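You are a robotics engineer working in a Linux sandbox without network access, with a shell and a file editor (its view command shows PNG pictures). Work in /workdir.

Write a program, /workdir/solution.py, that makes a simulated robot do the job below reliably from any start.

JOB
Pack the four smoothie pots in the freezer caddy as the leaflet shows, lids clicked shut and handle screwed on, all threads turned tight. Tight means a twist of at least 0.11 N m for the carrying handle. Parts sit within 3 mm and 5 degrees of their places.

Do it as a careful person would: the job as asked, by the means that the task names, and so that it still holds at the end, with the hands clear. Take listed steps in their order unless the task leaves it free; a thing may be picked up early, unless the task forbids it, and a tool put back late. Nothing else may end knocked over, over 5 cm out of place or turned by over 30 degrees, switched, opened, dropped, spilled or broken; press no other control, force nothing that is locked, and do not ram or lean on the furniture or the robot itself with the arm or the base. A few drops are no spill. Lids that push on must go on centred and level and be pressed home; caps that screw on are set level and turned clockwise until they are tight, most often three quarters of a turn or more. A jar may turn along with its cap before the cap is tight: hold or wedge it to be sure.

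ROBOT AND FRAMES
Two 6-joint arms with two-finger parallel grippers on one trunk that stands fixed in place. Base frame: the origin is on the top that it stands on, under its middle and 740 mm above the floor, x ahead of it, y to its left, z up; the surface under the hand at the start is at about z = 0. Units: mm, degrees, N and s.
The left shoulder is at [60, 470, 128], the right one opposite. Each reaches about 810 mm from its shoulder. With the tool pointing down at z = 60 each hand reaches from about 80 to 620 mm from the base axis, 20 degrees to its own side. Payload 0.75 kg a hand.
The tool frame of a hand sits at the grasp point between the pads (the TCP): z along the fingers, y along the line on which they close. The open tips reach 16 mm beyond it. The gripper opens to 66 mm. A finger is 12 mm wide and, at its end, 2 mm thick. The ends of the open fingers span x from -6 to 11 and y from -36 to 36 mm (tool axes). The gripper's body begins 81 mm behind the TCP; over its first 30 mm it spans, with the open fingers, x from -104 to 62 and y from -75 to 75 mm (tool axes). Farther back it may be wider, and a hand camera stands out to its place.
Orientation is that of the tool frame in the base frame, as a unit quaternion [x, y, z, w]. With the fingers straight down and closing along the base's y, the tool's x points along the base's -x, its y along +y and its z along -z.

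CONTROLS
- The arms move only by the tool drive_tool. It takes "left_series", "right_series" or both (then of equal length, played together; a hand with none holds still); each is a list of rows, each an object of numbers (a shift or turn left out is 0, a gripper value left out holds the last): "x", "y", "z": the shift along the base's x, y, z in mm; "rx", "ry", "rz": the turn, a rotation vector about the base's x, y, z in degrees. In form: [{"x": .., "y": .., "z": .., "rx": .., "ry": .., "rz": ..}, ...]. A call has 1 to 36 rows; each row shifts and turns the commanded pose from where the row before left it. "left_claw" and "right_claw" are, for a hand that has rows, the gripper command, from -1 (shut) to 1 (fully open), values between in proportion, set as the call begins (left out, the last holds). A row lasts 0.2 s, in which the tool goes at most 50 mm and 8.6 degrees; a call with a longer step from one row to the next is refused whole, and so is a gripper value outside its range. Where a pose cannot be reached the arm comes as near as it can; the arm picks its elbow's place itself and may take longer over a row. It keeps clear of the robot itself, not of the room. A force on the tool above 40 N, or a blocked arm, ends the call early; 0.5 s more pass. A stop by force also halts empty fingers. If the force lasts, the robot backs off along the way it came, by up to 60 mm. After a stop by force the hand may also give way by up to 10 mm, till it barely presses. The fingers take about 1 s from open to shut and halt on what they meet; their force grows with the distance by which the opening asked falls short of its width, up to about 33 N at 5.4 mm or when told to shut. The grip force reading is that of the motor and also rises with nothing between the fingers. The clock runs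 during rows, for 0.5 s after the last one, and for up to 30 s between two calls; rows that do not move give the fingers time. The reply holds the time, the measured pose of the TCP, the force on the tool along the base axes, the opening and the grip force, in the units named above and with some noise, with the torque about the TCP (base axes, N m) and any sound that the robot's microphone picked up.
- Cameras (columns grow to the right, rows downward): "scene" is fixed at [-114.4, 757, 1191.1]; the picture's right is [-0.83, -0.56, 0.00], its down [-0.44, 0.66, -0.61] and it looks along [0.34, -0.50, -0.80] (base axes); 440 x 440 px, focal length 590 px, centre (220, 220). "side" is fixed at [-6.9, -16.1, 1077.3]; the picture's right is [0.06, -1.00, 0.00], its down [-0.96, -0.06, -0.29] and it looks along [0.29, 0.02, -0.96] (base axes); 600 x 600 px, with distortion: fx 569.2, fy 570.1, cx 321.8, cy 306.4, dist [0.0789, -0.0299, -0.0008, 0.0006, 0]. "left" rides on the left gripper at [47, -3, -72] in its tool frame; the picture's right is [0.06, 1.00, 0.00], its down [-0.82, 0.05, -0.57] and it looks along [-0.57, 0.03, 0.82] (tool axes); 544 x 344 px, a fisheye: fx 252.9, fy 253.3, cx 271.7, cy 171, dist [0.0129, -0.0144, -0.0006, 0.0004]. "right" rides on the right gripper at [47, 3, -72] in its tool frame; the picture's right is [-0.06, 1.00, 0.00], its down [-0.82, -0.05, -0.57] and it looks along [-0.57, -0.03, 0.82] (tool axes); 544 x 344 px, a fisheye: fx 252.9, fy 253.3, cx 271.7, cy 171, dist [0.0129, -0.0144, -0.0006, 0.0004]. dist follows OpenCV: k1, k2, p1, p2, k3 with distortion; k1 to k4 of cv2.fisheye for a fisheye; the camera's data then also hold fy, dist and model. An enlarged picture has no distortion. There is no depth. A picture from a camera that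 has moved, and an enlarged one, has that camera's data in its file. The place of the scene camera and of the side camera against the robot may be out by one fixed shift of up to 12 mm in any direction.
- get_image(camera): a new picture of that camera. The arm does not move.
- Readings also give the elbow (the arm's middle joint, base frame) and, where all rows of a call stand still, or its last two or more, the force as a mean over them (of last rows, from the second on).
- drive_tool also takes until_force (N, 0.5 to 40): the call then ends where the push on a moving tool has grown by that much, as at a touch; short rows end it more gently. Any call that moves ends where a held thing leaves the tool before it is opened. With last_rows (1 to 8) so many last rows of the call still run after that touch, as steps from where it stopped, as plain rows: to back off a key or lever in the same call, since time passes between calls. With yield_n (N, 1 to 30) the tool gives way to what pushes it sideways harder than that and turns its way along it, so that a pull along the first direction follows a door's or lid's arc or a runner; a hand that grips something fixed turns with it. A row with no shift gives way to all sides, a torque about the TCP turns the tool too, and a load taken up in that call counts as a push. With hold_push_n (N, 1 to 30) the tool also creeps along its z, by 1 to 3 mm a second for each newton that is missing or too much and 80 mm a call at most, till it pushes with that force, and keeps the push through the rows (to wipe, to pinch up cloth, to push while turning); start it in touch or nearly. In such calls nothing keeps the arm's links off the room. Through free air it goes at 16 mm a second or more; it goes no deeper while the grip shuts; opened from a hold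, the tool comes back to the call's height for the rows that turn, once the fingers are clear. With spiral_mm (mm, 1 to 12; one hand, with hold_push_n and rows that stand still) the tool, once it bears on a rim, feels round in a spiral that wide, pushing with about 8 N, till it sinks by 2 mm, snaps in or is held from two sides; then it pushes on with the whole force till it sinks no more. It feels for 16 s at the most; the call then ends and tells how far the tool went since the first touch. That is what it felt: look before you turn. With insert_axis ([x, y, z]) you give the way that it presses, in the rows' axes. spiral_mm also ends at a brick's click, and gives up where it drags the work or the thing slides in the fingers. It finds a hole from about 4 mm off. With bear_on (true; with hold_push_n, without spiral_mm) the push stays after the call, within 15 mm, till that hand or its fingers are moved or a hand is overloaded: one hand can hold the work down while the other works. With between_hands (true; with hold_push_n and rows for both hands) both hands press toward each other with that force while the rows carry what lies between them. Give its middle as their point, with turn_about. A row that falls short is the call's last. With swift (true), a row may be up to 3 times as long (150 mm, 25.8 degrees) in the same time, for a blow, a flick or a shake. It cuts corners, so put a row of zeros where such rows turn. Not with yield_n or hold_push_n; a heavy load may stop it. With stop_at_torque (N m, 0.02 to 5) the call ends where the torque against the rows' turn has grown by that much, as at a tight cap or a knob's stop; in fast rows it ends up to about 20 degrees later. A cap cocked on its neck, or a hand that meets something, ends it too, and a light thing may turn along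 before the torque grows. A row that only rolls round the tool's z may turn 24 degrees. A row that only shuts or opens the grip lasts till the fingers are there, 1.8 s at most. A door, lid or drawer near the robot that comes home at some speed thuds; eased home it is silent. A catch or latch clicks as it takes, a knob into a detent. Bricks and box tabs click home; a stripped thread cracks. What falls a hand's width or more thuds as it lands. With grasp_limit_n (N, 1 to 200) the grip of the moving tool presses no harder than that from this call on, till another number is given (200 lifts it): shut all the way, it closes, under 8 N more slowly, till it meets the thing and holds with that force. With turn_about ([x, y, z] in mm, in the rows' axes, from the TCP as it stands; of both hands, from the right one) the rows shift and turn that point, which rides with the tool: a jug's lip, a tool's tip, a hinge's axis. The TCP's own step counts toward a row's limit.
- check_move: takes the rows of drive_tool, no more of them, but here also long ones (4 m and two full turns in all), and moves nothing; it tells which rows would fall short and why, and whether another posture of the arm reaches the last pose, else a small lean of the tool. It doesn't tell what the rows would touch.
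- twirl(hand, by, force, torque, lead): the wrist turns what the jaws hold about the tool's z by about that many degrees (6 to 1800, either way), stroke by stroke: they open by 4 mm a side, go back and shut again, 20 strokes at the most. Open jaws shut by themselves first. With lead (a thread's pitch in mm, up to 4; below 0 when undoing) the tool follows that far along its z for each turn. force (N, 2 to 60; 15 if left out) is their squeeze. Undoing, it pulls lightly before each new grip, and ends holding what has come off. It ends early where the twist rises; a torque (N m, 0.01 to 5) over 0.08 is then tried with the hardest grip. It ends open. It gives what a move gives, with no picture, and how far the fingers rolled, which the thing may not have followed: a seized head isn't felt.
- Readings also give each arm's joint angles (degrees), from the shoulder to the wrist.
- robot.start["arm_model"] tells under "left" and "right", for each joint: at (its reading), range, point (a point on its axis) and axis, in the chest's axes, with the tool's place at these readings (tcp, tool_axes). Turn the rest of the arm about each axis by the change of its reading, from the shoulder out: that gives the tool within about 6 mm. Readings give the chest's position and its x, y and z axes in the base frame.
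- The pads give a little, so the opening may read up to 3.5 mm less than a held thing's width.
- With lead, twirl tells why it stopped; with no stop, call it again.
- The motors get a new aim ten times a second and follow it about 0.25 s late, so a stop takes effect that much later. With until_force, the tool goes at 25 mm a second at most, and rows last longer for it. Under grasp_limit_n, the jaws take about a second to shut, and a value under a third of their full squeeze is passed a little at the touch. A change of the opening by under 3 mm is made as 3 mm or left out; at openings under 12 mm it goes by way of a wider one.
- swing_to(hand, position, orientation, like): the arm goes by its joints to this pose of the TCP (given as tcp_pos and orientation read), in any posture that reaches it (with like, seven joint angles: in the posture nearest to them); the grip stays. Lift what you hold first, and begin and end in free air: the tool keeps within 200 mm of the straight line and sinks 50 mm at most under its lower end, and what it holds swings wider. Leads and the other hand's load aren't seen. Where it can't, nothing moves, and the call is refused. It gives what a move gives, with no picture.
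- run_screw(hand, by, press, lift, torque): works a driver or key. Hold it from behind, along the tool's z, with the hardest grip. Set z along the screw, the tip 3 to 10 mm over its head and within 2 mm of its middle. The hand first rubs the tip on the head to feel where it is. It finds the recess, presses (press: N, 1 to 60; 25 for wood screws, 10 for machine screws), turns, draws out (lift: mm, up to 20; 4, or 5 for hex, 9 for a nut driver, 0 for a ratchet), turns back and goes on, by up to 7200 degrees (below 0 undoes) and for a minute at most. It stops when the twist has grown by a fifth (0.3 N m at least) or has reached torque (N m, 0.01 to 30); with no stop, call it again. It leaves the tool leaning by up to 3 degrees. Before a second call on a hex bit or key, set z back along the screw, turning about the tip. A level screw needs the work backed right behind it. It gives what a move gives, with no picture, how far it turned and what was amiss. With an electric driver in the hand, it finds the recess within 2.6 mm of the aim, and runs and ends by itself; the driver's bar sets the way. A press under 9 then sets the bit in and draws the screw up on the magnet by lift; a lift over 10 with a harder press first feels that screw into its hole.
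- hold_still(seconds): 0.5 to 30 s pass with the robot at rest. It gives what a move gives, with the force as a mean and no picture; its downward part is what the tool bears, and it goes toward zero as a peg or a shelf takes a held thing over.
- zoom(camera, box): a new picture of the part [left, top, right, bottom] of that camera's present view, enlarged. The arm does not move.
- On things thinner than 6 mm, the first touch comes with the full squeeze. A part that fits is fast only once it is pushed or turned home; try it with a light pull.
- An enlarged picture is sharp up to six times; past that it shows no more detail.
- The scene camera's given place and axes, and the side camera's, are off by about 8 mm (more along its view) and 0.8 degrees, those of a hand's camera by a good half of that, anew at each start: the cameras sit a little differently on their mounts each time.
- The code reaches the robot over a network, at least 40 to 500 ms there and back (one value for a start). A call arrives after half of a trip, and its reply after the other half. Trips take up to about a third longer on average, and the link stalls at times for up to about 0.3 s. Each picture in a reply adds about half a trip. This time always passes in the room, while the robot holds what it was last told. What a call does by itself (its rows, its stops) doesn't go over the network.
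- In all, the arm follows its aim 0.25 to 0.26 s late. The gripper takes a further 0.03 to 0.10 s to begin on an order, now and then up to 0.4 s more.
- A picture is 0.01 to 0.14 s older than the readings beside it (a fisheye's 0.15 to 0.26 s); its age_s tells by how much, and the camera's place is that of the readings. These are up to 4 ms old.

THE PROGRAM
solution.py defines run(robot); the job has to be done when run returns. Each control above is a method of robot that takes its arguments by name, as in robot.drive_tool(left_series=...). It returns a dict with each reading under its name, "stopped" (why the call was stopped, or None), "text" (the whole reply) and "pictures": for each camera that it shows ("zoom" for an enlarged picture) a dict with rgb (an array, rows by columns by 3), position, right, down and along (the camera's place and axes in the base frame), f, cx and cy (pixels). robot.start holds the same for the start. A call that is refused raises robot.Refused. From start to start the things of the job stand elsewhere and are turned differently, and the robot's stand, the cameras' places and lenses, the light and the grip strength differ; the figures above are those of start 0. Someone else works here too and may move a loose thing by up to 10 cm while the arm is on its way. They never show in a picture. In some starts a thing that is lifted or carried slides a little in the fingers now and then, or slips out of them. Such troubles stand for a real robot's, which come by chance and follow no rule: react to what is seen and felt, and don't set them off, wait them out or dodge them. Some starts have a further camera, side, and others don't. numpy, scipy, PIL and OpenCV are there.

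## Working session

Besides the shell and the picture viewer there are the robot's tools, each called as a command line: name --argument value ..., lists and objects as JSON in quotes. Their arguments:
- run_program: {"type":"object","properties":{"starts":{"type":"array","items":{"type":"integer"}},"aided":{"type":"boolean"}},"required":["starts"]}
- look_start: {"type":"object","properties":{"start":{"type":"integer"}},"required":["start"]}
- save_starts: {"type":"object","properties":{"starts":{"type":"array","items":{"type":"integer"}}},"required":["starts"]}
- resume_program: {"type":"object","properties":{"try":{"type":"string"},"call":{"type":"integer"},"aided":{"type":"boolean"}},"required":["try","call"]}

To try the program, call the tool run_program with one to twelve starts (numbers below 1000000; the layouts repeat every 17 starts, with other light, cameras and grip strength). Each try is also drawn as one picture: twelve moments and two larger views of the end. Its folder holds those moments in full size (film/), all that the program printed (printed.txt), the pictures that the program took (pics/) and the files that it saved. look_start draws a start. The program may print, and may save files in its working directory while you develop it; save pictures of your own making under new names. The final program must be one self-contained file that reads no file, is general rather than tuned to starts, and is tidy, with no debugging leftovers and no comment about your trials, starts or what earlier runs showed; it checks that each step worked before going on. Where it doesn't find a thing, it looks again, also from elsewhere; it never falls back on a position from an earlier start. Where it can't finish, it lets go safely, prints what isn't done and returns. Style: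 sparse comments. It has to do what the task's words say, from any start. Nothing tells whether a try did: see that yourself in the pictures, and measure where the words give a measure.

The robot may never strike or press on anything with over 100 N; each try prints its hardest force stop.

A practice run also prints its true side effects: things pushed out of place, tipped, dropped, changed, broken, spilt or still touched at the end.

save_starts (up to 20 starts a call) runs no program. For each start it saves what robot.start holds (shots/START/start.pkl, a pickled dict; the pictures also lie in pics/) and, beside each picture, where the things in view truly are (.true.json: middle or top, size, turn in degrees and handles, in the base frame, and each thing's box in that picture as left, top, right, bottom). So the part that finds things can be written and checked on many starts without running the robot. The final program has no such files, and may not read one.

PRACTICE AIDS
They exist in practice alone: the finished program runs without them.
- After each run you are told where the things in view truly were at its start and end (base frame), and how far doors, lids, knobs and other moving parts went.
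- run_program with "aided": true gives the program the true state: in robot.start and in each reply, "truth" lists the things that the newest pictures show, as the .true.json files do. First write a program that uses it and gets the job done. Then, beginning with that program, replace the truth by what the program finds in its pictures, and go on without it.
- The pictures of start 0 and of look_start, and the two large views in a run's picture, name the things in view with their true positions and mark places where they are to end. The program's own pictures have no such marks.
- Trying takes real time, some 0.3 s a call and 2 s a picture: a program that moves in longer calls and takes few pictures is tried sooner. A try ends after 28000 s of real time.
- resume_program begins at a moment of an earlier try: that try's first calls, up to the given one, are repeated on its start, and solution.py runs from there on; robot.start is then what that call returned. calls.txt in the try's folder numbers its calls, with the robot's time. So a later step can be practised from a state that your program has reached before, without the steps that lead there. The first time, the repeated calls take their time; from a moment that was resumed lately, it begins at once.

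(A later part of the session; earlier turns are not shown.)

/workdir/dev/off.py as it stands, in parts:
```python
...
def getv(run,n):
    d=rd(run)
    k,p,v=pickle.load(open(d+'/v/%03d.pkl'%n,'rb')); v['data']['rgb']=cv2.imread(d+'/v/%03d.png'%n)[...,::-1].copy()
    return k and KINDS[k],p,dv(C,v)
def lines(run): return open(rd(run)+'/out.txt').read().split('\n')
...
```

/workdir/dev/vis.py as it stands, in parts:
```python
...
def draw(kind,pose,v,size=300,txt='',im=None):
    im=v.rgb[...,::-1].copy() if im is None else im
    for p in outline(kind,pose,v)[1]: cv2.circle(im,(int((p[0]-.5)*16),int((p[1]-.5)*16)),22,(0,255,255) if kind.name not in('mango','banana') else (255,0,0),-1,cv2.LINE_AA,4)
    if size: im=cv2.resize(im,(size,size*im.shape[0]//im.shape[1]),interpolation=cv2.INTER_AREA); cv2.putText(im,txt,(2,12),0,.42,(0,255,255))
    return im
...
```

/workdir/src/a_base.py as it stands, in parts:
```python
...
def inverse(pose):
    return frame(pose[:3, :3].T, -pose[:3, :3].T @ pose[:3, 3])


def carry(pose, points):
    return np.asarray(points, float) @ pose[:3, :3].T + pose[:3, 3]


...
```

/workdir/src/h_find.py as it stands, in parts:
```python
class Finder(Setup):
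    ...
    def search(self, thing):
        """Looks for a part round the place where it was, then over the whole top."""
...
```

View /tmp/m.png

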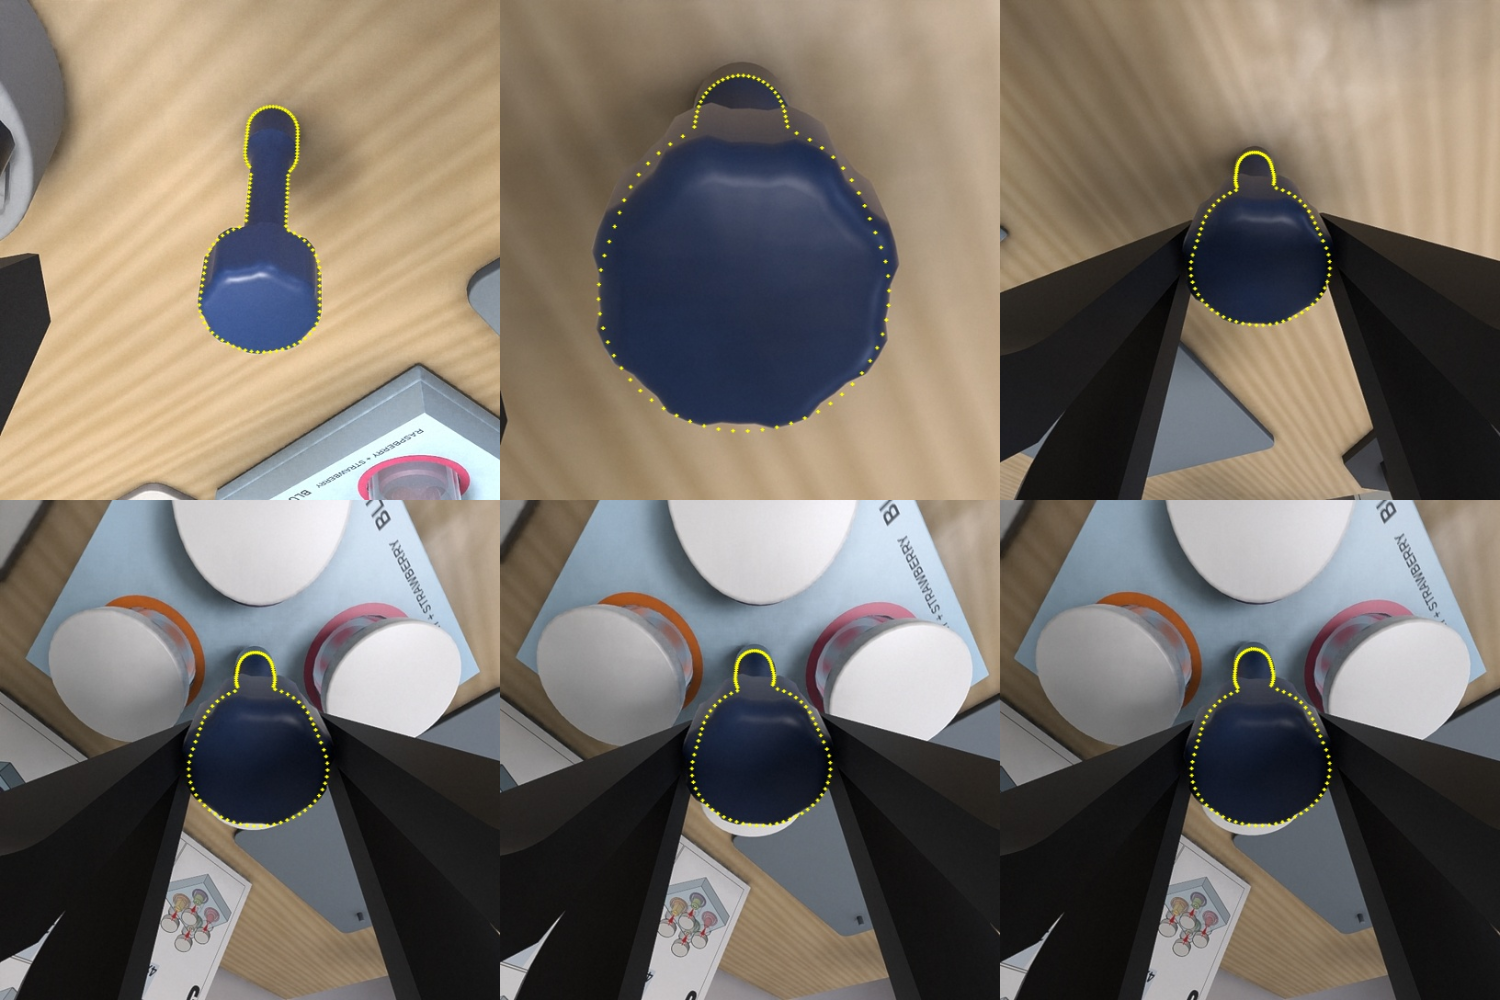

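```bash
cd /workdir && cat > dev/hfit.py <<'EOF'
from off import *
import re
old=C.edge_image
def mk(w):
    def ei(kind,view):
        if kind is not HANDLE: return old(kind,view)
        return cv2.GaussianBlur(view.rgb.astype(np.float32)*np.float32(w)/200,(0,0),0.9)
    return ei
items=[]
for run in ((33,6),(33,15),(32,4),(32,5)):
    L=lines(run); i0=[i for i,l in enumerate(L) if 'STEP 22' in l][0]
    for l in L[i0:]:
        m=re.search(r'#(\d+)$',l)
        if m: items.append((run,int(m.group(1)),l[5:].split()[0]+l[5:].split()[1][:4]))
ims=[]
for run,n,what in items:
    if run==(33,6) and n>176: continue
    k,p,v=getv(run,n)
    if k is not HANDLE: continue
    s='%s %3d %-12s z%.0f'%(run,n,what,p[2,3])
    for w in (None,(0,.6,1),(.3,.6,1),(0,0,1.2)):
        C.edge_image=old if w is None else mk(w)
        q,sh=C.fit(k,[v],p,(3,3,3,1.5,1.5,1),reaches=(2.5,1.6,1.2,.8,.5))
        foot=carry(inverse(v.tool),carry(q,[0,0,-50]))-carry(inverse(v.tool),carry(p,[0,0,-50]))
        s+=' | %.2f %5.1f %5.1f %5.1f'%(sh,*foot)
        if w==(0,.6,1) and run==(33,6) and n in(170,171,172,175): ims.append(cv2.resize(draw(k,q,v,None),(500,500)))
    print(s)
cv2.imwrite('/tmp/m.png',np.vstack([np.hstack(ims[:2]),np.hstack(ims[2:])]))
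EOF
cd dev && python hfit.py
```

```text
(33, 6) 164 inspecthand  z19 | 0.81  -0.0  -0.0   0.1 | 0.72  -0.2  -0.2   0.4 | 0.73  -0.2  -0.2   0.4 | 0.63   0.5  -0.1   0.8
(33, 6) 165 inspecthand  z21 | 0.79   1.0   0.3  -0.9 | 0.72   1.0   0.2  -1.2 | 0.73   1.0   0.2  -1.2 | 0.59   0.5   0.1  -0.4
(33, 6) 166 above0.88    z22 | 0.91   0.5  -0.0  -1.1 | 0.89   0.8  -0.1  -2.1 | 0.89   0.8  -0.2  -2.1 | 0.75   0.8  -0.1  -2.2
(33, 6) 167 reference0.71 z21 | 0.73  -1.1   0.2   1.5 | 0.66   1.4   0.3   3.8 | 0.68   1.4   0.3   3.8 | 0.65   1.4   0.3   3.8
(33, 6) 168 inhand       z73 | 0.66  -0.2   0.4   0.5 | 0.60  -0.3   0.3   0.3 | 0.60  -0.3   0.3   0.3 | 0.58  -0.3   0.4   0.4
(33, 6) 169 inspecthand  z50 | 0.70   0.1  -0.0  -0.4 | 0.71   0.6  -0.1  -2.1 | 0.71   0.6  -0.1  -2.1 | 0.72   0.6  -0.1  -2.2
(33, 6) 170 inspecthand  z48 | 0.78   0.4   0.0  -2.0 | 0.75   0.8  -0.1  -3.7 | 0.75   0.8  -0.1  -3.7 | 0.75   0.8  -0.1  -3.7
(33, 6) 171 above0.58    z47 | 0.56  -0.2   0.2   0.8 | 0.51  -0.3   0.5   1.2 | 0.51  -0.3   0.1   1.2 | 0.60   2.8   0.1  -1.1
(33, 6) 172 reference0.42 z48 | 0.43  -0.3   0.1   1.5 | 0.51   3.1   0.3   0.6 | 0.51   3.1   0.3   0.6 | 0.51   3.1  -0.2   0.3
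(33, 6) 173 inhand       z141 | 0.43  -0.4  -0.3   1.8 | 0.40  -0.1   0.0   1.1 | 0.39  -0.1   0.0   1.1 | 0.39  -0.1  -0.1   1.0
(33, 6) 174 inhand       z101 | 0.42  -0.4  -0.0   2.0 | 0.48  -0.2   0.7   1.0 | 0.48  -0.2   0.6   1.0 | 0.48  -0.2   0.7   1.0
(33, 6) 175 inhand       z101 | 0.46  -0.5   0.5   2.0 | 0.45  -0.1   0.2   1.1 | 0.45  -0.1   0.2   1.1 | 0.45  -0.1   0.2   1.1
(33, 6) 176 inhand       z94 | 0.42  -0.4   0.3   2.0 | 0.47  -0.3   1.2   1.0 | 0.49  -0.3   1.2   1.0 | 0.47  -0.3   1.2   1.0
(33, 15) 172 inspecthand  z19 | 0.89   0.1   0.0   0.0 | 0.65   0.5   0.2  -1.7 | 0.64   0.4   0.2  -1.3 | 0.64   0.9   0.2  -1.9
(33, 15) 173 inspecthand  z20 | 0.78  -0.0  -0.0   1.4 | 0.71   0.2   0.1  -1.7 | 0.71   0.1   0.1  -1.4 | 0.62   0.2   0.3  -2.8
(33, 15) 174 above0.87    z19 | 0.88  -0.2  -0.0   0.3 | 0.78   0.1   0.2  -0.3 | 0.79   0.0   0.2  -0.2 | 0.71   0.0   0.2  -0.2
(33, 15) 175 reference0.85 z19 | 0.85   0.0   0.0  -0.1 | 0.73   0.2   0.0  -0.6 | 0.73   0.2   0.0  -0.6 | 0.75   0.3  -0.1  -0.9
(33, 15) 176 inhand       z74 | 0.80  -0.0   0.0   0.2 | 0.69   0.5  -0.3  -0.8 | 0.69   0.5  -0.3  -0.8 | 0.68   0.6  -0.2  -0.9
(33, 15) 177 inspecthand  z54 | 0.72   0.0  -0.1  -0.2 | 0.69   0.5   0.0  -1.6 | 0.69   0.5   0.0  -1.6 | 0.72   0.4  -0.0  -1.1
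(33, 15) 178 inspecthand  z52 | 0.78  -0.0   0.0   0.4 | 0.75   0.2  -0.1   0.2 | 0.75   0.3  -0.1   0.1 | 0.76   0.2  -0.1   0.3
(33, 15) 179 above0.66    z52 | 0.63  -2.9   0.1  -0.8 | 0.68   0.4  -0.0  -1.5 | 0.68   0.4  -0.0  -1.5 | 0.68   0.4  -0.0  -1.9
(33, 15) 180 reference0.6 z51 | 0.62  -0.0   0.1   0.1 | 0.64   0.5  -0.1  -0.2 | 0.64   0.6  -0.1  -0.4 | 0.63   0.7  -0.2  -0.9
(33, 15) 181 inhand       z142 | 0.57   0.2   0.0  -0.9 | 0.62   0.5  -0.1  -1.7 | 0.62   0.5  -0.1  -1.7 | 0.61   0.6  -0.1  -1.7
(33, 15) 182 inhand       z103 | 0.60  -0.0   0.0   0.2 | 0.64   0.4   0.1  -0.6 | 0.64   0.4   0.1  -0.5 | 0.63   0.4   0.1  -0.6
(33, 15) 183 inhand       z90 | 0.55  -0.2  -0.0   0.9 | 0.59   0.2  -0.2  -0.5 | 0.59   0.2  -0.2  -0.4 | 0.59   0.2  -0.2  -0.5
(33, 15) 184 seatedhand   z88 | 0.63   0.0   0.0  -0.4 | 0.58   0.7   0.2  -2.5 | 0.58   0.7   0.2  -2.1 | 0.57   0.7   0.2  -2.5
(33, 15) 185 handle0.58   z88 | 0.60   0.1  -0.1  -0.0 | 0.59   0.6  -0.0  -1.4 | 0.59   0.6  -0.0  -1.3 | 0.58   0.6  -0.0  -1.7
(33, 15) 186 handle0.51   z88 | 0.53  -0.1   0.0   0.8 | 0.59   0.6  -0.1  -0.9 | 0.59   0.6  -0.1  -1.0 | 0.58   0.6  -0.1  -0.9
(33, 15) 187 handle0.59   z87 | 0.60   0.1  -0.0  -0.2 | 0.57   0.6  -0.1  -1.3 | 0.58   0.6  -0.1  -1.3 | 0.57   0.6  -0.2  -1.3
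(33, 15) 188 handle0.53   z85 | 0.56  -0.1   0.0   0.8 | 0.57   0.3  -0.0  -0.2 | 0.58   0.3  -0.1  -0.2 | 0.56   0.3  -0.0  -0.5
(33, 15) 189 seatedhand   z85 | 0.63  -0.4  -0.1   2.8 | 0.62   0.1  -0.0   0.5 | 0.63   0.1  -0.0   0.5 | 0.64   0.3  -0.0  -0.6
(32, 4) 192 inspecthand  z16 | 0.88  -0.0   0.0   0.1 | 0.74   0.3   0.2  -0.9 | 0.73   0.3   0.2  -0.8 | 0.71   0.5   0.2  -0.9
(32, 4) 193 inspecthand  z16 | 0.79   0.1   0.1  -1.8 | 0.67   0.3   0.5  -4.4 | 0.67   0.3   0.5  -4.2 | 0.66   0.4   0.5  -4.6
(32, 4) 194 above0.91    z16 | 0.93  -0.3   0.0   0.5 | 0.77  -0.3   0.3   0.4 | 0.81  -0.3   0.2   0.4 | 0.79   0.4   0.1  -1.0
(32, 4) 195 reference0.81 z16 | 0.81   0.1  -0.0  -0.3 | 0.72   0.2   0.0  -0.7 | 0.70   0.1   0.0  -0.7 | 0.74   0.2  -0.1  -0.9
(32, 4) 196 inhand       z74 | 0.87   0.1   0.0  -0.2 | 0.75   0.4   0.0  -0.8 | 0.75   0.4   0.0  -0.8 | 0.75   0.4   0.0  -0.8
(32, 4) 197 inspecthand  z48 | 0.69   0.1  -0.0  -0.4 | 0.70   0.5   0.0  -1.8 | 0.69   0.5  -0.0  -1.7 | 0.72   0.7   0.0  -2.3
(32, 4) 198 inspecthand  z47 | 0.78   0.2   0.0  -1.3 | 0.73   0.5  -0.2  -1.9 | 0.73   0.4  -0.2  -1.6 | 0.72   0.5  -0.2  -1.7
(32, 4) 199 above0.65    z48 | 0.64  -2.6   0.1  -0.4 | 0.65   0.3   0.0  -1.5 | 0.65   0.2   0.0  -0.6 | 0.67   0.2  -0.0  -0.8
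(32, 4) 200 reference0.57 z48 | 0.55  -0.2  -0.1   0.8 | 0.62   0.4  -0.1  -0.1 | 0.60   0.4  -0.1   0.0 | 0.64   0.3  -0.4   0.1
(32, 4) 201 inhand       z144 | 0.61  -0.1  -0.1   0.7 | 0.66   0.0  -0.1   0.1 | 0.68   0.0  -0.1   0.1 | 0.65   0.0  -0.1   0.1
(32, 4) 202 inhand       z102 | 0.53  -3.5   0.1   0.6 | 0.63   0.1  -0.2  -0.4 | 0.62   0.1  -0.2  -0.3 | 0.62   0.1  -0.2  -0.1
(32, 4) 203 inhand       z91 | 0.54  -3.5   0.1   0.9 | 0.56   0.1  -0.1   0.1 | 0.56   0.1  -0.1   0.1 | 0.57   0.2  -0.1  -0.6
(32, 4) 204 seatedhand   z88 | 0.61   0.2   0.0  -1.2 | 0.64   0.7   0.1  -3.2 | 0.64   0.7   0.1  -3.2 | 0.64   0.7   0.1  -3.2
(32, 4) 205 handle0.53   z88 | 0.52  -2.9   0.2  -0.5 | 0.57   0.3  -0.1  -1.0 | 0.57   0.3  -0.1  -0.9 | 0.57   0.3  -0.1  -0.9
(32, 4) 206 handle0.55   z88 | 0.50  -3.1   0.2   0.3 | 0.60   0.4  -0.1  -0.7 | 0.60   0.4  -0.1  -0.7 | 0.61   0.4  -0.2  -0.8
(32, 4) 207 handle0.54   z87 | 0.55  -2.9  -0.1  -0.5 | 0.62   0.3  -0.1  -0.5 | 0.62   0.3  -0.2  -0.5 | 0.62   0.3  -0.1  -0.5
(32, 4) 208 handle0.56   z86 | 0.54  -3.4   0.1   0.4 | 0.59   0.3  -0.1  -0.8 | 0.59   0.3  -0.1  -0.8 | 0.60   0.4  -0.2  -0.8
(32, 4) 209 seatedhand   z85 | 0.61   0.0   0.0  -0.1 | 0.62   0.2  -0.1  -0.7 | 0.62   0.2  -0.1  -0.7 | 0.63   0.2  -0.1  -1.0
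(32, 5) 166 inspecthand  z19 | 0.83   0.0   0.0   0.0 | 0.48  -0.1   0.4  -2.1 | 0.53  -0.2   0.4  -1.4 | 0.51  -0.1   0.6  -0.9
(32, 5) 167 inspecthand  z23 | 0.86  -0.7   0.4   2.8 | 0.78   0.4  -0.2  -0.2 | 0.78   0.2  -0.1   0.3 | 0.71   0.7  -0.3  -0.7
(32, 5) 168 above0.88    z22 | 0.94  -0.5  -0.0   0.8 | 0.77   0.2   0.2  -0.4 | 0.77   0.2   0.2  -0.3 | 0.75   0.2   0.1  -0.3
(32, 5) 169 reference0.84 z22 | 0.86   0.0   0.0  -0.1 | 0.71   0.3   0.0  -1.0 | 0.72   0.3   0.0  -1.0 | 0.71   0.3   0.0  -1.0
(32, 5) 170 inhand       z75 | 0.91   0.0   0.0  -0.1 | 0.82   0.6  -0.0  -1.4 | 0.82   0.5  -0.0  -1.4 | 0.82   0.5  -0.0  -1.4
(32, 5) 171 inspecthand  z51 | 0.71   0.0  -0.1  -0.2 | 0.70   0.5  -0.0  -1.6 | 0.70   0.5   0.0  -1.6 | 0.68   0.2  -0.2  -0.2
(32, 5) 172 inspecthand  z49 | 0.77  -0.1  -0.1   0.3 | 0.74   0.3  -0.1  -0.3 | 0.74   0.3  -0.1  -0.3 | 0.75   0.3  -0.1  -0.3
(32, 5) 173 above0.66    z49 | 0.62  -2.8   0.2  -0.9 | 0.69   0.2  -0.1  -0.5 | 0.68   0.2  -0.1  -0.7 | 0.73   0.2  -0.1  -0.2
(32, 5) 174 reference0.56 z49 | 0.56  -0.2   0.0   0.7 | 0.63   0.4   0.1   0.2 | 0.62   0.6   0.1  -0.5 | 0.64   0.5   0.1  -0.3
(32, 5) 175 inhand       z144 | 0.64  -0.0   0.1   0.1 | 0.63   0.3  -0.1  -0.7 | 0.63   0.3  -0.1  -0.7 | 0.64   0.3  -0.1  -0.7
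(32, 5) 176 inhand       z102 | 0.63   0.0   0.1   0.0 | 0.65   0.2  -0.1  -0.6 | 0.65   0.2  -0.1  -0.6 | 0.63   0.2  -0.1  -0.7
(32, 5) 177 inhand       z90 | 0.55  -0.0   0.1   0.2 | 0.59   0.2  -0.1  -0.5 | 0.59   0.2  -0.2  -0.6 | 0.59   0.1  -0.2  -0.4
(32, 5) 178 seatedhand   z88 | 0.62  -0.1  -0.0   0.6 | 0.60   0.7   0.3  -2.6 | 0.60   0.7   0.3  -2.7 | 0.61   0.7   0.3  -2.9
(32, 5) 179 handle0.58   z89 | 0.60   0.1   0.0  -0.2 | 0.61   0.4  -0.1  -0.9 | 0.62   0.4  -0.1  -0.9 | 0.61   0.4  -0.1  -1.0
(32, 5) 180 handle0.5    z87 | 0.55  -0.2   0.2   1.4 | 0.57   0.4  -0.3  -0.5 | 0.57   0.4  -0.3  -0.5 | 0.57   0.4  -0.3  -0.6
(32, 5) 181 handle0.58   z87 | 0.59   0.1   0.1  -0.2 | 0.61   0.5  -0.2  -1.1 | 0.61   0.5  -0.2  -1.2 | 0.60   0.5  -0.2  -1.1
(32, 5) 182 handle0.59   z86 | 0.60   0.0   0.0   0.4 | 0.56   0.3  -0.2  -0.3 | 0.55   0.3  -0.1  -0.2 | 0.56   0.3  -0.2  -0.3
(32, 5) 183 seatedhand   z85 | 0.64  -0.0  -0.0   0.3 | 0.64   0.4   0.0  -1.6 | 0.64   0.4   0.0  -1.6 | 0.63   0.5   0.1  -2.7
```

View /tmp/m.png

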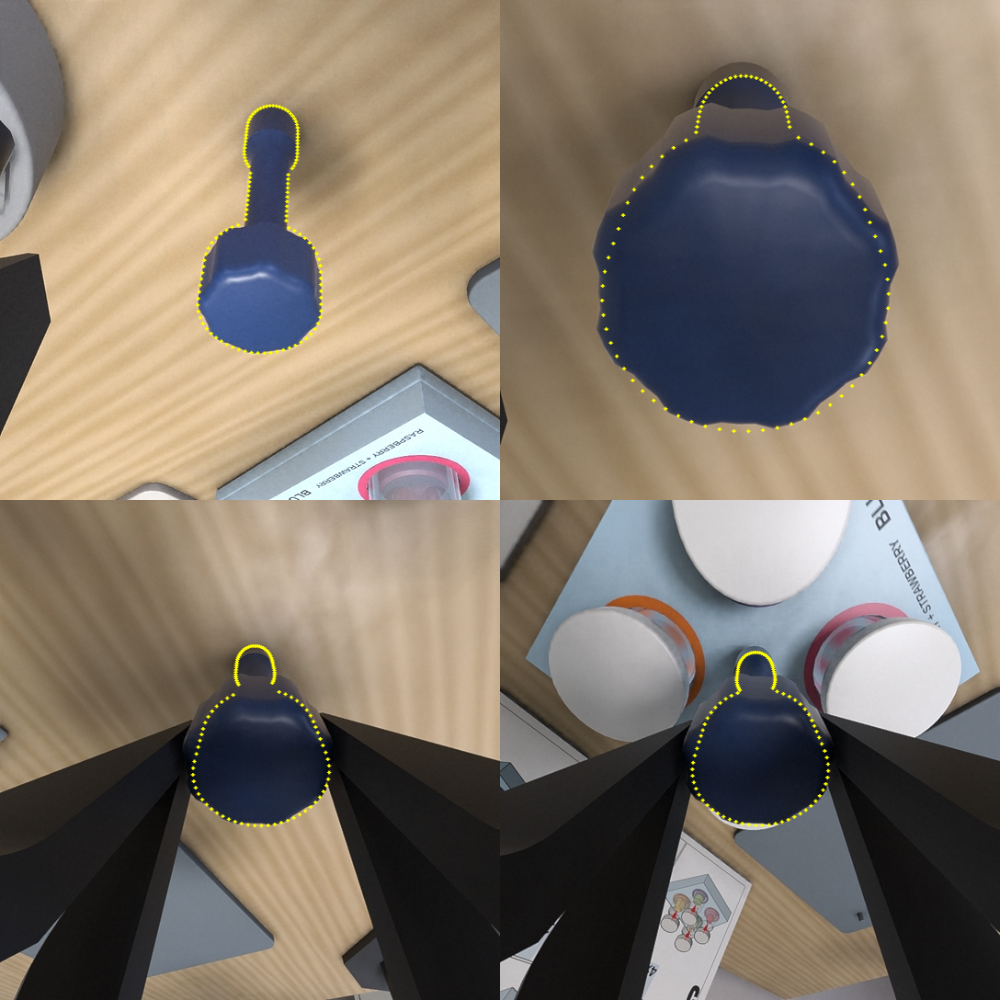

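```bash
cd /workdir && sed -n '/STEP 14/,/TROUBLE the lid was not/p' runs/033_start9/out.txt | cut -c1-210; ls runs/033_start9/film; sed -n 596,604p runs/033_start9/calls.txt; tail -3 runs/033_start9/trace.txt >/dev/null
```

```text
 583 === STEP 14 lid on the green pot t=1032 real 891
 586   inspect lid 0.93 [141.19 185.75  10.47] tilt 7.6 #124
 588   inspect lid 0.94 [141.2  185.94  11.01] tilt 8.4 #125
 588 plan lid direct 0.46862588155187357 ('left', 0) relay inf False
 590   above 0.99 [ 0.15 -0.08 -0.35  0.01 -0.    0.06] #126
 596   gripped [ 0.35  0.29 -0.76 -0.15 -0.31 -0.33] w 58.6 [ 79.41   1.79 131.3  -11.5   47.2   -3.1 ]
 597   reference 0.95 [ 0.04  0.08  0.01 -0.19 -0.49 -0.03] #127
 600    text drive_tool ['stopped in row 13 (left hand): the held thing left the tool; the commanded pose is now the measured one']
 600 TROUBLE the left arm was stopped: stopped in row 13 (left hand): the held thing left the tool; the commanded pose is now the measured one
 605   caddy 365 397 [ 0.08 -0.17 -0.04  0.02  0.04 -0.03]
 607   caddy 202 223 [-0.25  0.02 -0.12  0.09  0.11 -0.01]
 607   seated lid 0.22 [ 3.92 -1.18 -0.82] tilt 2.8 yaw 0.0 left 0 #128
 610   inspect lid 0.3 [245.22 -16.28  41.57] tilt 89.9 #129
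 616 search lid False [(array([ 356., -143.]), 0.15), (array([ 304., -193.]), 0.08), (array([ 386., -189.]), 0.06), (array([198., 155.]), 0.05)]
 618   inspect lid 0.4 [ 353.07 -137.45   41.21] tilt 79.0 #130
 620   inspect lid 0.0 [ 303.68 -193.46    6.15] tilt 0.0 #131
 622   inspect lid 0.0 [ 385.68 -189.46    6.15] tilt 0.0 #132
 667 search lid True [(array([262., 378.]), 0.12), (array([190., 328.]), 0.11), (array([396., 358.]), 0.08), (array([ 634., -290.]), 0.08)]
 669   inspect lid 0.19 [268.46 373.37  15.97] tilt 15.7 #133
 671   inspect lid 0.19 [198.29 331.76  33.55] tilt 76.9 #134
 673   inspect lid 0.12 [413.99 359.42  45.12] tilt 112.2 #135
 673 TROUBLE the lid was not found
00_0s.png
01_53s.png
02_105s.png
03_165s.png
04_257s.png
05_401s.png
06_613s.png
07_796s.png
08_981s.png
09_1147s.png
10_1417s.png
11_1713s.png
596 1061.2 s drive_tool
597 1061.8 s zoom
598 1063.8 s drive_tool
599 1065.7 s drive_tool
600 1069.3 s drive_tool
601 1070.7 s drive_tool
602 1071.7 s swing_to
603 1073.8 s drive_tool
604 1076.3 s drive_tool
```

View /workdir/runs/033_start9/film.png

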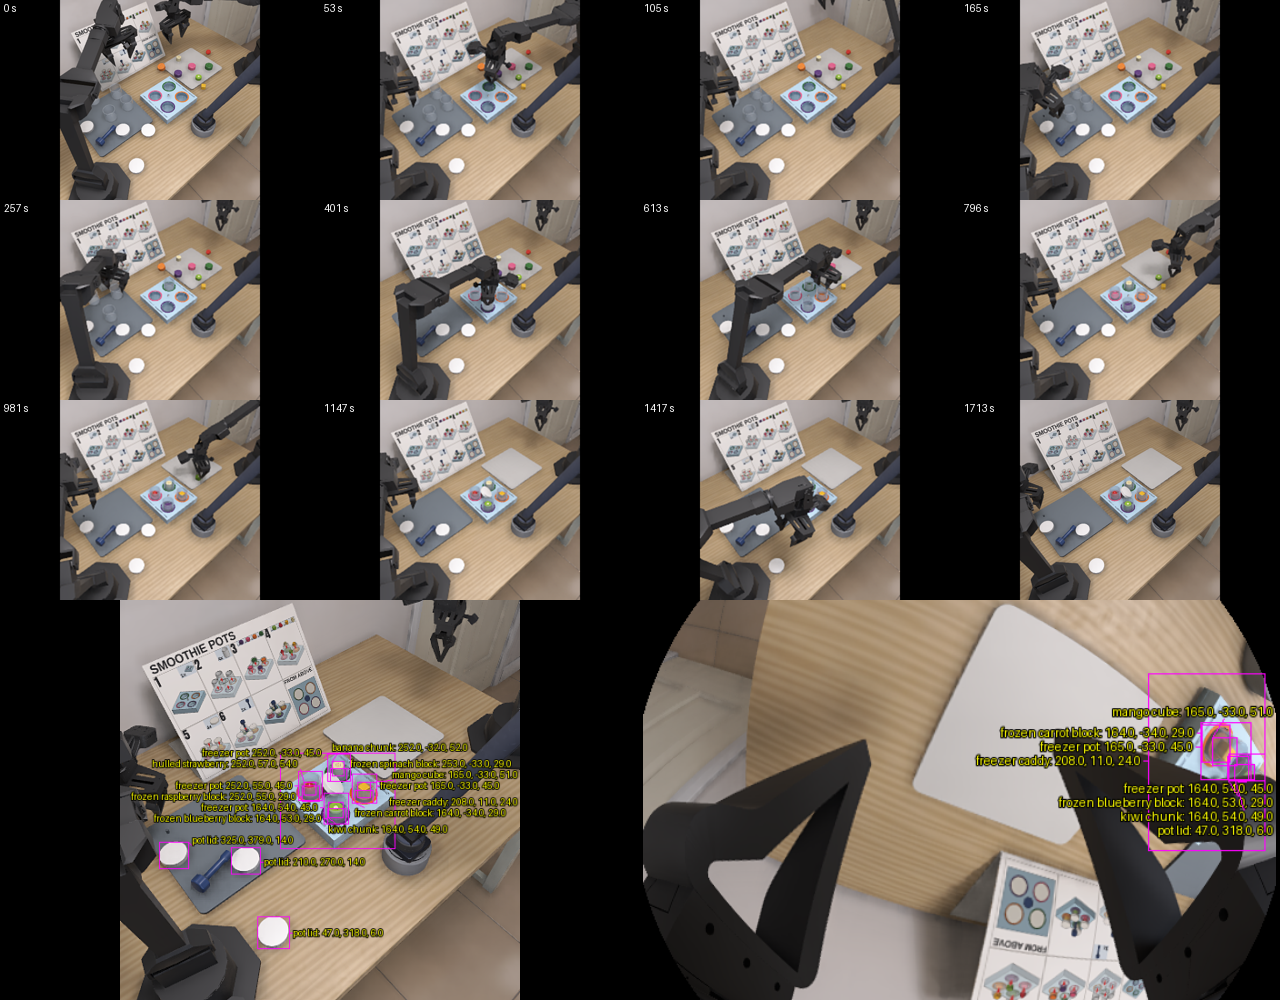

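```bash
cd /workdir && for d in runs/03[23]_start*; do echo "## $d"; grep -n -B3 -A7 "TROUBLE.*left the tool" $d/out.txt | grep -v "caddy\|text\|plan\|gripped\|under" | cut -c1-150; done
```

```text
## runs/032_start4
189- 411   reference 0.74 [-0.31  0.08 -0.11 -0.   -0.    0.  ] #73
191: 412 TROUBLE the left arm was stopped: stopped in row 5 (left hand): the held thing left the tool; the commanded pose is now the measured one
193- 420   inspect carrot block 0.92 [106.79 -69.35  11.31] tilt 0.5 #74
194- 422   inspect carrot block 0.86 [106.97 -69.    10.87] tilt 0.6 #75
196- 427   above 0.94 [-0.56 -1.72  1.91 -0.01  0.02 -0.07] #76
198- 437   reference 0.63 [ 0.38  0.14  0.13 -0.    0.    0.  ] #77
200: 438 TROUBLE the left arm was stopped: stopped in row 5 (left hand): the held thing left the tool; the commanded pose is now the measured one
202- 447   inspect carrot block 0.9 [104.38 -65.47  11.28] tilt 0.5 #78
203- 449   inspect carrot block 0.8 [104.68 -64.9   10.63] tilt 1.1 #79
205- 454   above 0.94 [-0.14 -1.62  2.18 -0.01  0.03  0.04] #80
207- 461   reference 0.72 [ 0.25  0.06  0.16 -0.   -0.    0.  ] #81
--
348- 728   load at [ 0.2  -0.4   0.63] TRUE [0.12 0.32 1.01]
349- 728   lined up [-0.13  0.44 -0.63 -0.09  0.09 -0.03] [49.66 40.83 56.14  1.69 85.12 46.69]
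351: 732 TROUBLE the left arm was stopped: stopped in row 2 (left hand): the held thing left the tool; the commanded pose is now the measured one
356- 741   seated mango 0.66 [-0.06  0.94 -0.09] tilt 2.5 yaw -0.4 left 0 TRUE [0.05 1.32 0.1 ] #138
357- 741   stack 1.2 [-0.12 -0.15 -0.33 -0.36 -0.15  0.8 ]
358- 741 === STEP 12 strawberry in its pot t=1309 real 1065
## runs/032_start5
## runs/033_start14
## runs/033_start15
313- 574   load at [-0.5  -0.07  0.3 ] TRUE [-0.33  0.03  0.35]
314- 574   lined up [ 0.07 -0.56 -0.3   0.21 -0.07  0.34] [ 57.11  35.38  66.26  -1.04  78.1  -34.96]
316: 577 TROUBLE the right arm was stopped: stopped in row 1 (right hand): the held thing left the tool; the commanded pose is now the measured one
321- 586   seated mango 0.55 [-0.87  4.   -0.09] tilt 2.2 yaw -0.3 right 0 TRUE [-1.19  4.06  0.1 ] #121
322- 586   stack 4.6 [-0.18  0.85 -0.1   0.9  -0.96  4.48]
323- 586   nudge mango [ 0.   -3.58  0.  ] side 1.7 right 16 1 1 z [ 0.    0.1  -0.99]
## runs/033_start6
90- 224   reference 0.64 [-0.44  0.22 -0.21 -0.14 -0.22 -0.05] #36
92: 225 TROUBLE the left arm was stopped: stopped in row 6 (left hand): the held thing left the tool; the commanded pose is now the measured one
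94- 232   inspect pot 0.88 [350.6  216.94  39.14] tilt 0.3 #37
95- 234   inspect pot 0.82 [350.55 217.2   39.31] tilt 0.4 #38
97- 236   above 0.86 [ 0.04  0.58  0.19 -0.09  0.07  0.37] #39
99- 242   reference 0.62 [-0.52  0.23 -0.24 -0.2  -0.33  0.02] #40
--
132- 313   reference 0.86 [-0.27 -0.2  -0.15  0.   -0.   -0.  ] #54
134: 315 TROUBLE the right arm was stopped: stopped in row 3 (right hand): the held thing left the tool; the commanded pose is now the measured one
136- 322   inspect spinach block 0.93 [138.57 -77.59  12.63] tilt 0.3 #55
137- 324   inspect spinach block 0.94 [138.59 -77.59  12.42] tilt 0.1 #56
139- 329   above 0.89 [ 0.77 -0.13 -1.98 -0.   -0.01 -0.12] #57
141- 336   reference 0.78 [-1.35  0.16 -0.62 -0.   -0.    0.  ] #58
--
290- 585   load at [0.43 0.4  0.22] TRUE [0.21 0.7  0.81]
291- 585   lined up [-0.43  0.35 -0.22  0.15  0.02  0.1 ] [48.89 34.42 67.64  0.26 75.31 41.82]
293: 590 TROUBLE the right arm was stopped: stopped in row 4 (right hand): the held thing left the tool; the commanded pose is now the measured one
298- 599   seated mango 0.52 [ 1.08 -0.39 -0.13] tilt 0.5 yaw -0.2 right 0 TRUE [ 1.1  -0.39  0.1 ] #116
299- 599   stack 1.5 [-0.18  0.02 -0.61 -0.04  0.78 -0.44]
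300- 599 === STEP 12 strawberry in its pot t=1027 real 842
## runs/033_start9
334- 597   reference 0.95 [ 0.04  0.08  0.01 -0.19 -0.49 -0.03] #127
336: 600 TROUBLE the left arm was stopped: stopped in row 13 (left hand): the held thing left the tool; the commanded pose is now the measured one
339- 607   seated lid 0.22 [ 3.92 -1.18 -0.82] tilt 2.8 yaw 0.0 left 0 #128
340- 610   inspect lid 0.3 [245.22 -16.28  41.57] tilt 89.9 #129
341- 616 search lid False [(array([ 356., -143.]), 0.15), (array([ 304., -193.]), 0.08), (array([ 386., -189.]), 0.06), (array([198., 155.]), 0.05)]
342- 618   inspect lid 0.4 [ 353.07 -137.45   41.21] tilt 79.0 #130
343- 620   inspect lid 0.0 [ 303.68 -193.46    6.15] tilt 0.0 #131
```

```bash
cd /workdir && sed -n '432,456p' runs/033_start14/out.txt | cut -c1-250;  sed -n '457,493p' runs/033_start14/out.txt | grep "in [a-z_]*$" ; sed -n 826,838p runs/033_start14/calls.txt; tail -4 runs/033_start14/trace.txt
```

```text
 804   load at [-0.67  0.47  7.82] TRUE [-0.4   0.09  7.5 ]
 806   in hand 0.88 w 58.3 [ 0.03  0.02  0.02 -0.13  0.63 -0.09] #148
 806   caddy 143 157 [-0.05  0.06 -0.14 -0.03 -0.03  0.02]
 806   load at [-0.65  0.41  7.91] TRUE [-0.4   0.09  7.5 ]
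 806   lined up [-0.44 -0.64 -0.26 -0.02 -0.13  0.35] [58.84 29.23 72.8  -1.54 78.84 19.8 ]
 813   caddy 254 313 [-0.04 -0.11 -0.    0.06  0.1  -0.04]
 813   seated lid 0.89 [-0.94  0.39  0.59] tilt 0.4 yaw 0.0 left 0 TRUE [-0.4   0.09 -0.  ] #149
 813 === STEP 19 that lid clicked shut t=1356 real 1148
 817   press 8 [-0.61 -0.11 -0.91] [ 5.2 -8.2 15.8] []
 818    text drive_tool ['heard: snap']
 818   press 13 [-0.49  0.02 -1.92] [ 3.6 -6.6 20.3] ['snap']
 819 === STEP 20 lid on the purple pot t=1367 real 1158
 821   inspect lid 0.88 [234.83 416.01  11.15] tilt 9.4 #150
 823   inspect lid 0.91 [234.92 415.86  10.94] tilt 9.1 #151
 823 plan lid direct 1.6987807586242634 ('left', 8) relay inf False
 825   above 0.94 [-0.41 -0.24  0.42 -0.02  0.08 -0.53] #152
 827    text drive_tool ["left hand out of reach, approached as far as the arm can: row 2 (row 2: the arm would meet the robot's body; short by 5.0 mm and 0.0 degrees)"]
 829    text drive_tool ["left hand out of reach, approached as far as the arm can: row 1 (row 1: the arm would meet the robot's body; short by 10.0 mm and 1.0 degrees)"]
 831    text drive_tool ["left hand out of reach, approached as far as the arm can: row 1 (row 1: the arm would meet the robot's body; short by 10.0 mm and 1.0 degrees)"]
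 832 TROUBLE swing_to was refused: it found no way there; nothing moved
 836 TROUBLE swing_to was refused: it found no way there; nothing moved
 840 TROUBLE swing_to was refused: it found no way there; nothing moved
 844 TROUBLE swing_to was refused: it found no way there; nothing moved
 848 TROUBLE swing_to was refused: it found no way there; nothing moved
 852 TROUBLE swing_to was refused: it found no way there; nothing moved
  File "/workdir/dev/exp.py", line 55, in play
  File "/tmp/core_7740.py", line 1923, in persist
  File "/tmp/core_7740.py", line 1916, in persist
  File "/tmp/core_7740.py", line 1909, in recover
  File "/tmp/core_7740.py", line 1105, in rise
  File "/tmp/core_7740.py", line 404, in go
  File "/tmp/core_7740.py", line 414, in go_joints
  File "/tmp/core_7740.py", line 387, in command
  File "/tmp/core_7740.py", line 361, in anchor
  File "/tmp/core_7740.py", line 316, in call
826 1384.5 s drive_tool
827 1385.5 s drive_tool
828 1386.4 s swing_to
829 1387.2 s drive_tool
830 1388.1 s swing_to
831 1388.9 s drive_tool
832 1389.9 s drive_tool
833 1390.7 s drive_tool
834 1391.8 s drive_tool
835 1392.7 s drive_tool
836 1393.6 s drive_tool
837 1394.6 s drive_tool
838 1395.6 s drive_tool
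l 16.006 -24.764 148.434 -0.408 57.254 131.041 16.031 -22.021 150.396 -0.312 52.513 130.366 16.126 -22.02 150.76 -0.106 52.136 130.567 16.102 -22.205 150.388 -0.298 52.596 130.3 0.0 1.0 1.0 1.0 -1.0 -1.0 0.3 0.3 -1.1
l 16.102 -22.205 150.388 -0.298 52.596 130.3 16.031 -18.92 152.087 -0.221 47.723 130.228 15.968 -18.879 152.458 -0.018 47.328 130.443 16.095 -21.115 150.976 -0.304 50.797 130.3 -1.0 1.0 1.0 1.0 -1.0 -1.0 1.3 1.5 8.8
l 16.095 -21.115 150.976 -0.304 50.797 130.3 16.095 -18.623 152.345 -0.304 47.168 130.3 16.18 -18.581 152.848 -0.233 46.773 130.676 16.099 -21.098 151.013 -0.2 50.607 130.5 0.0 1.0 1.0 0.0 -1.0 0.0 3.3 -1.8 4.8
l 16.099 -21.098 151.013 -0.2 50.607 130.5 16.099 -18.619 152.349 -0.2 47.158 130.5 16.184 -18.577 152.984 -0.129 46.763 130.876 16.086 -21.096 151.087 -0.113 50.586 130.5 0.0 1.0 1.0 0.0 -1.0 0.0 5.2 -3.3 4.2
```

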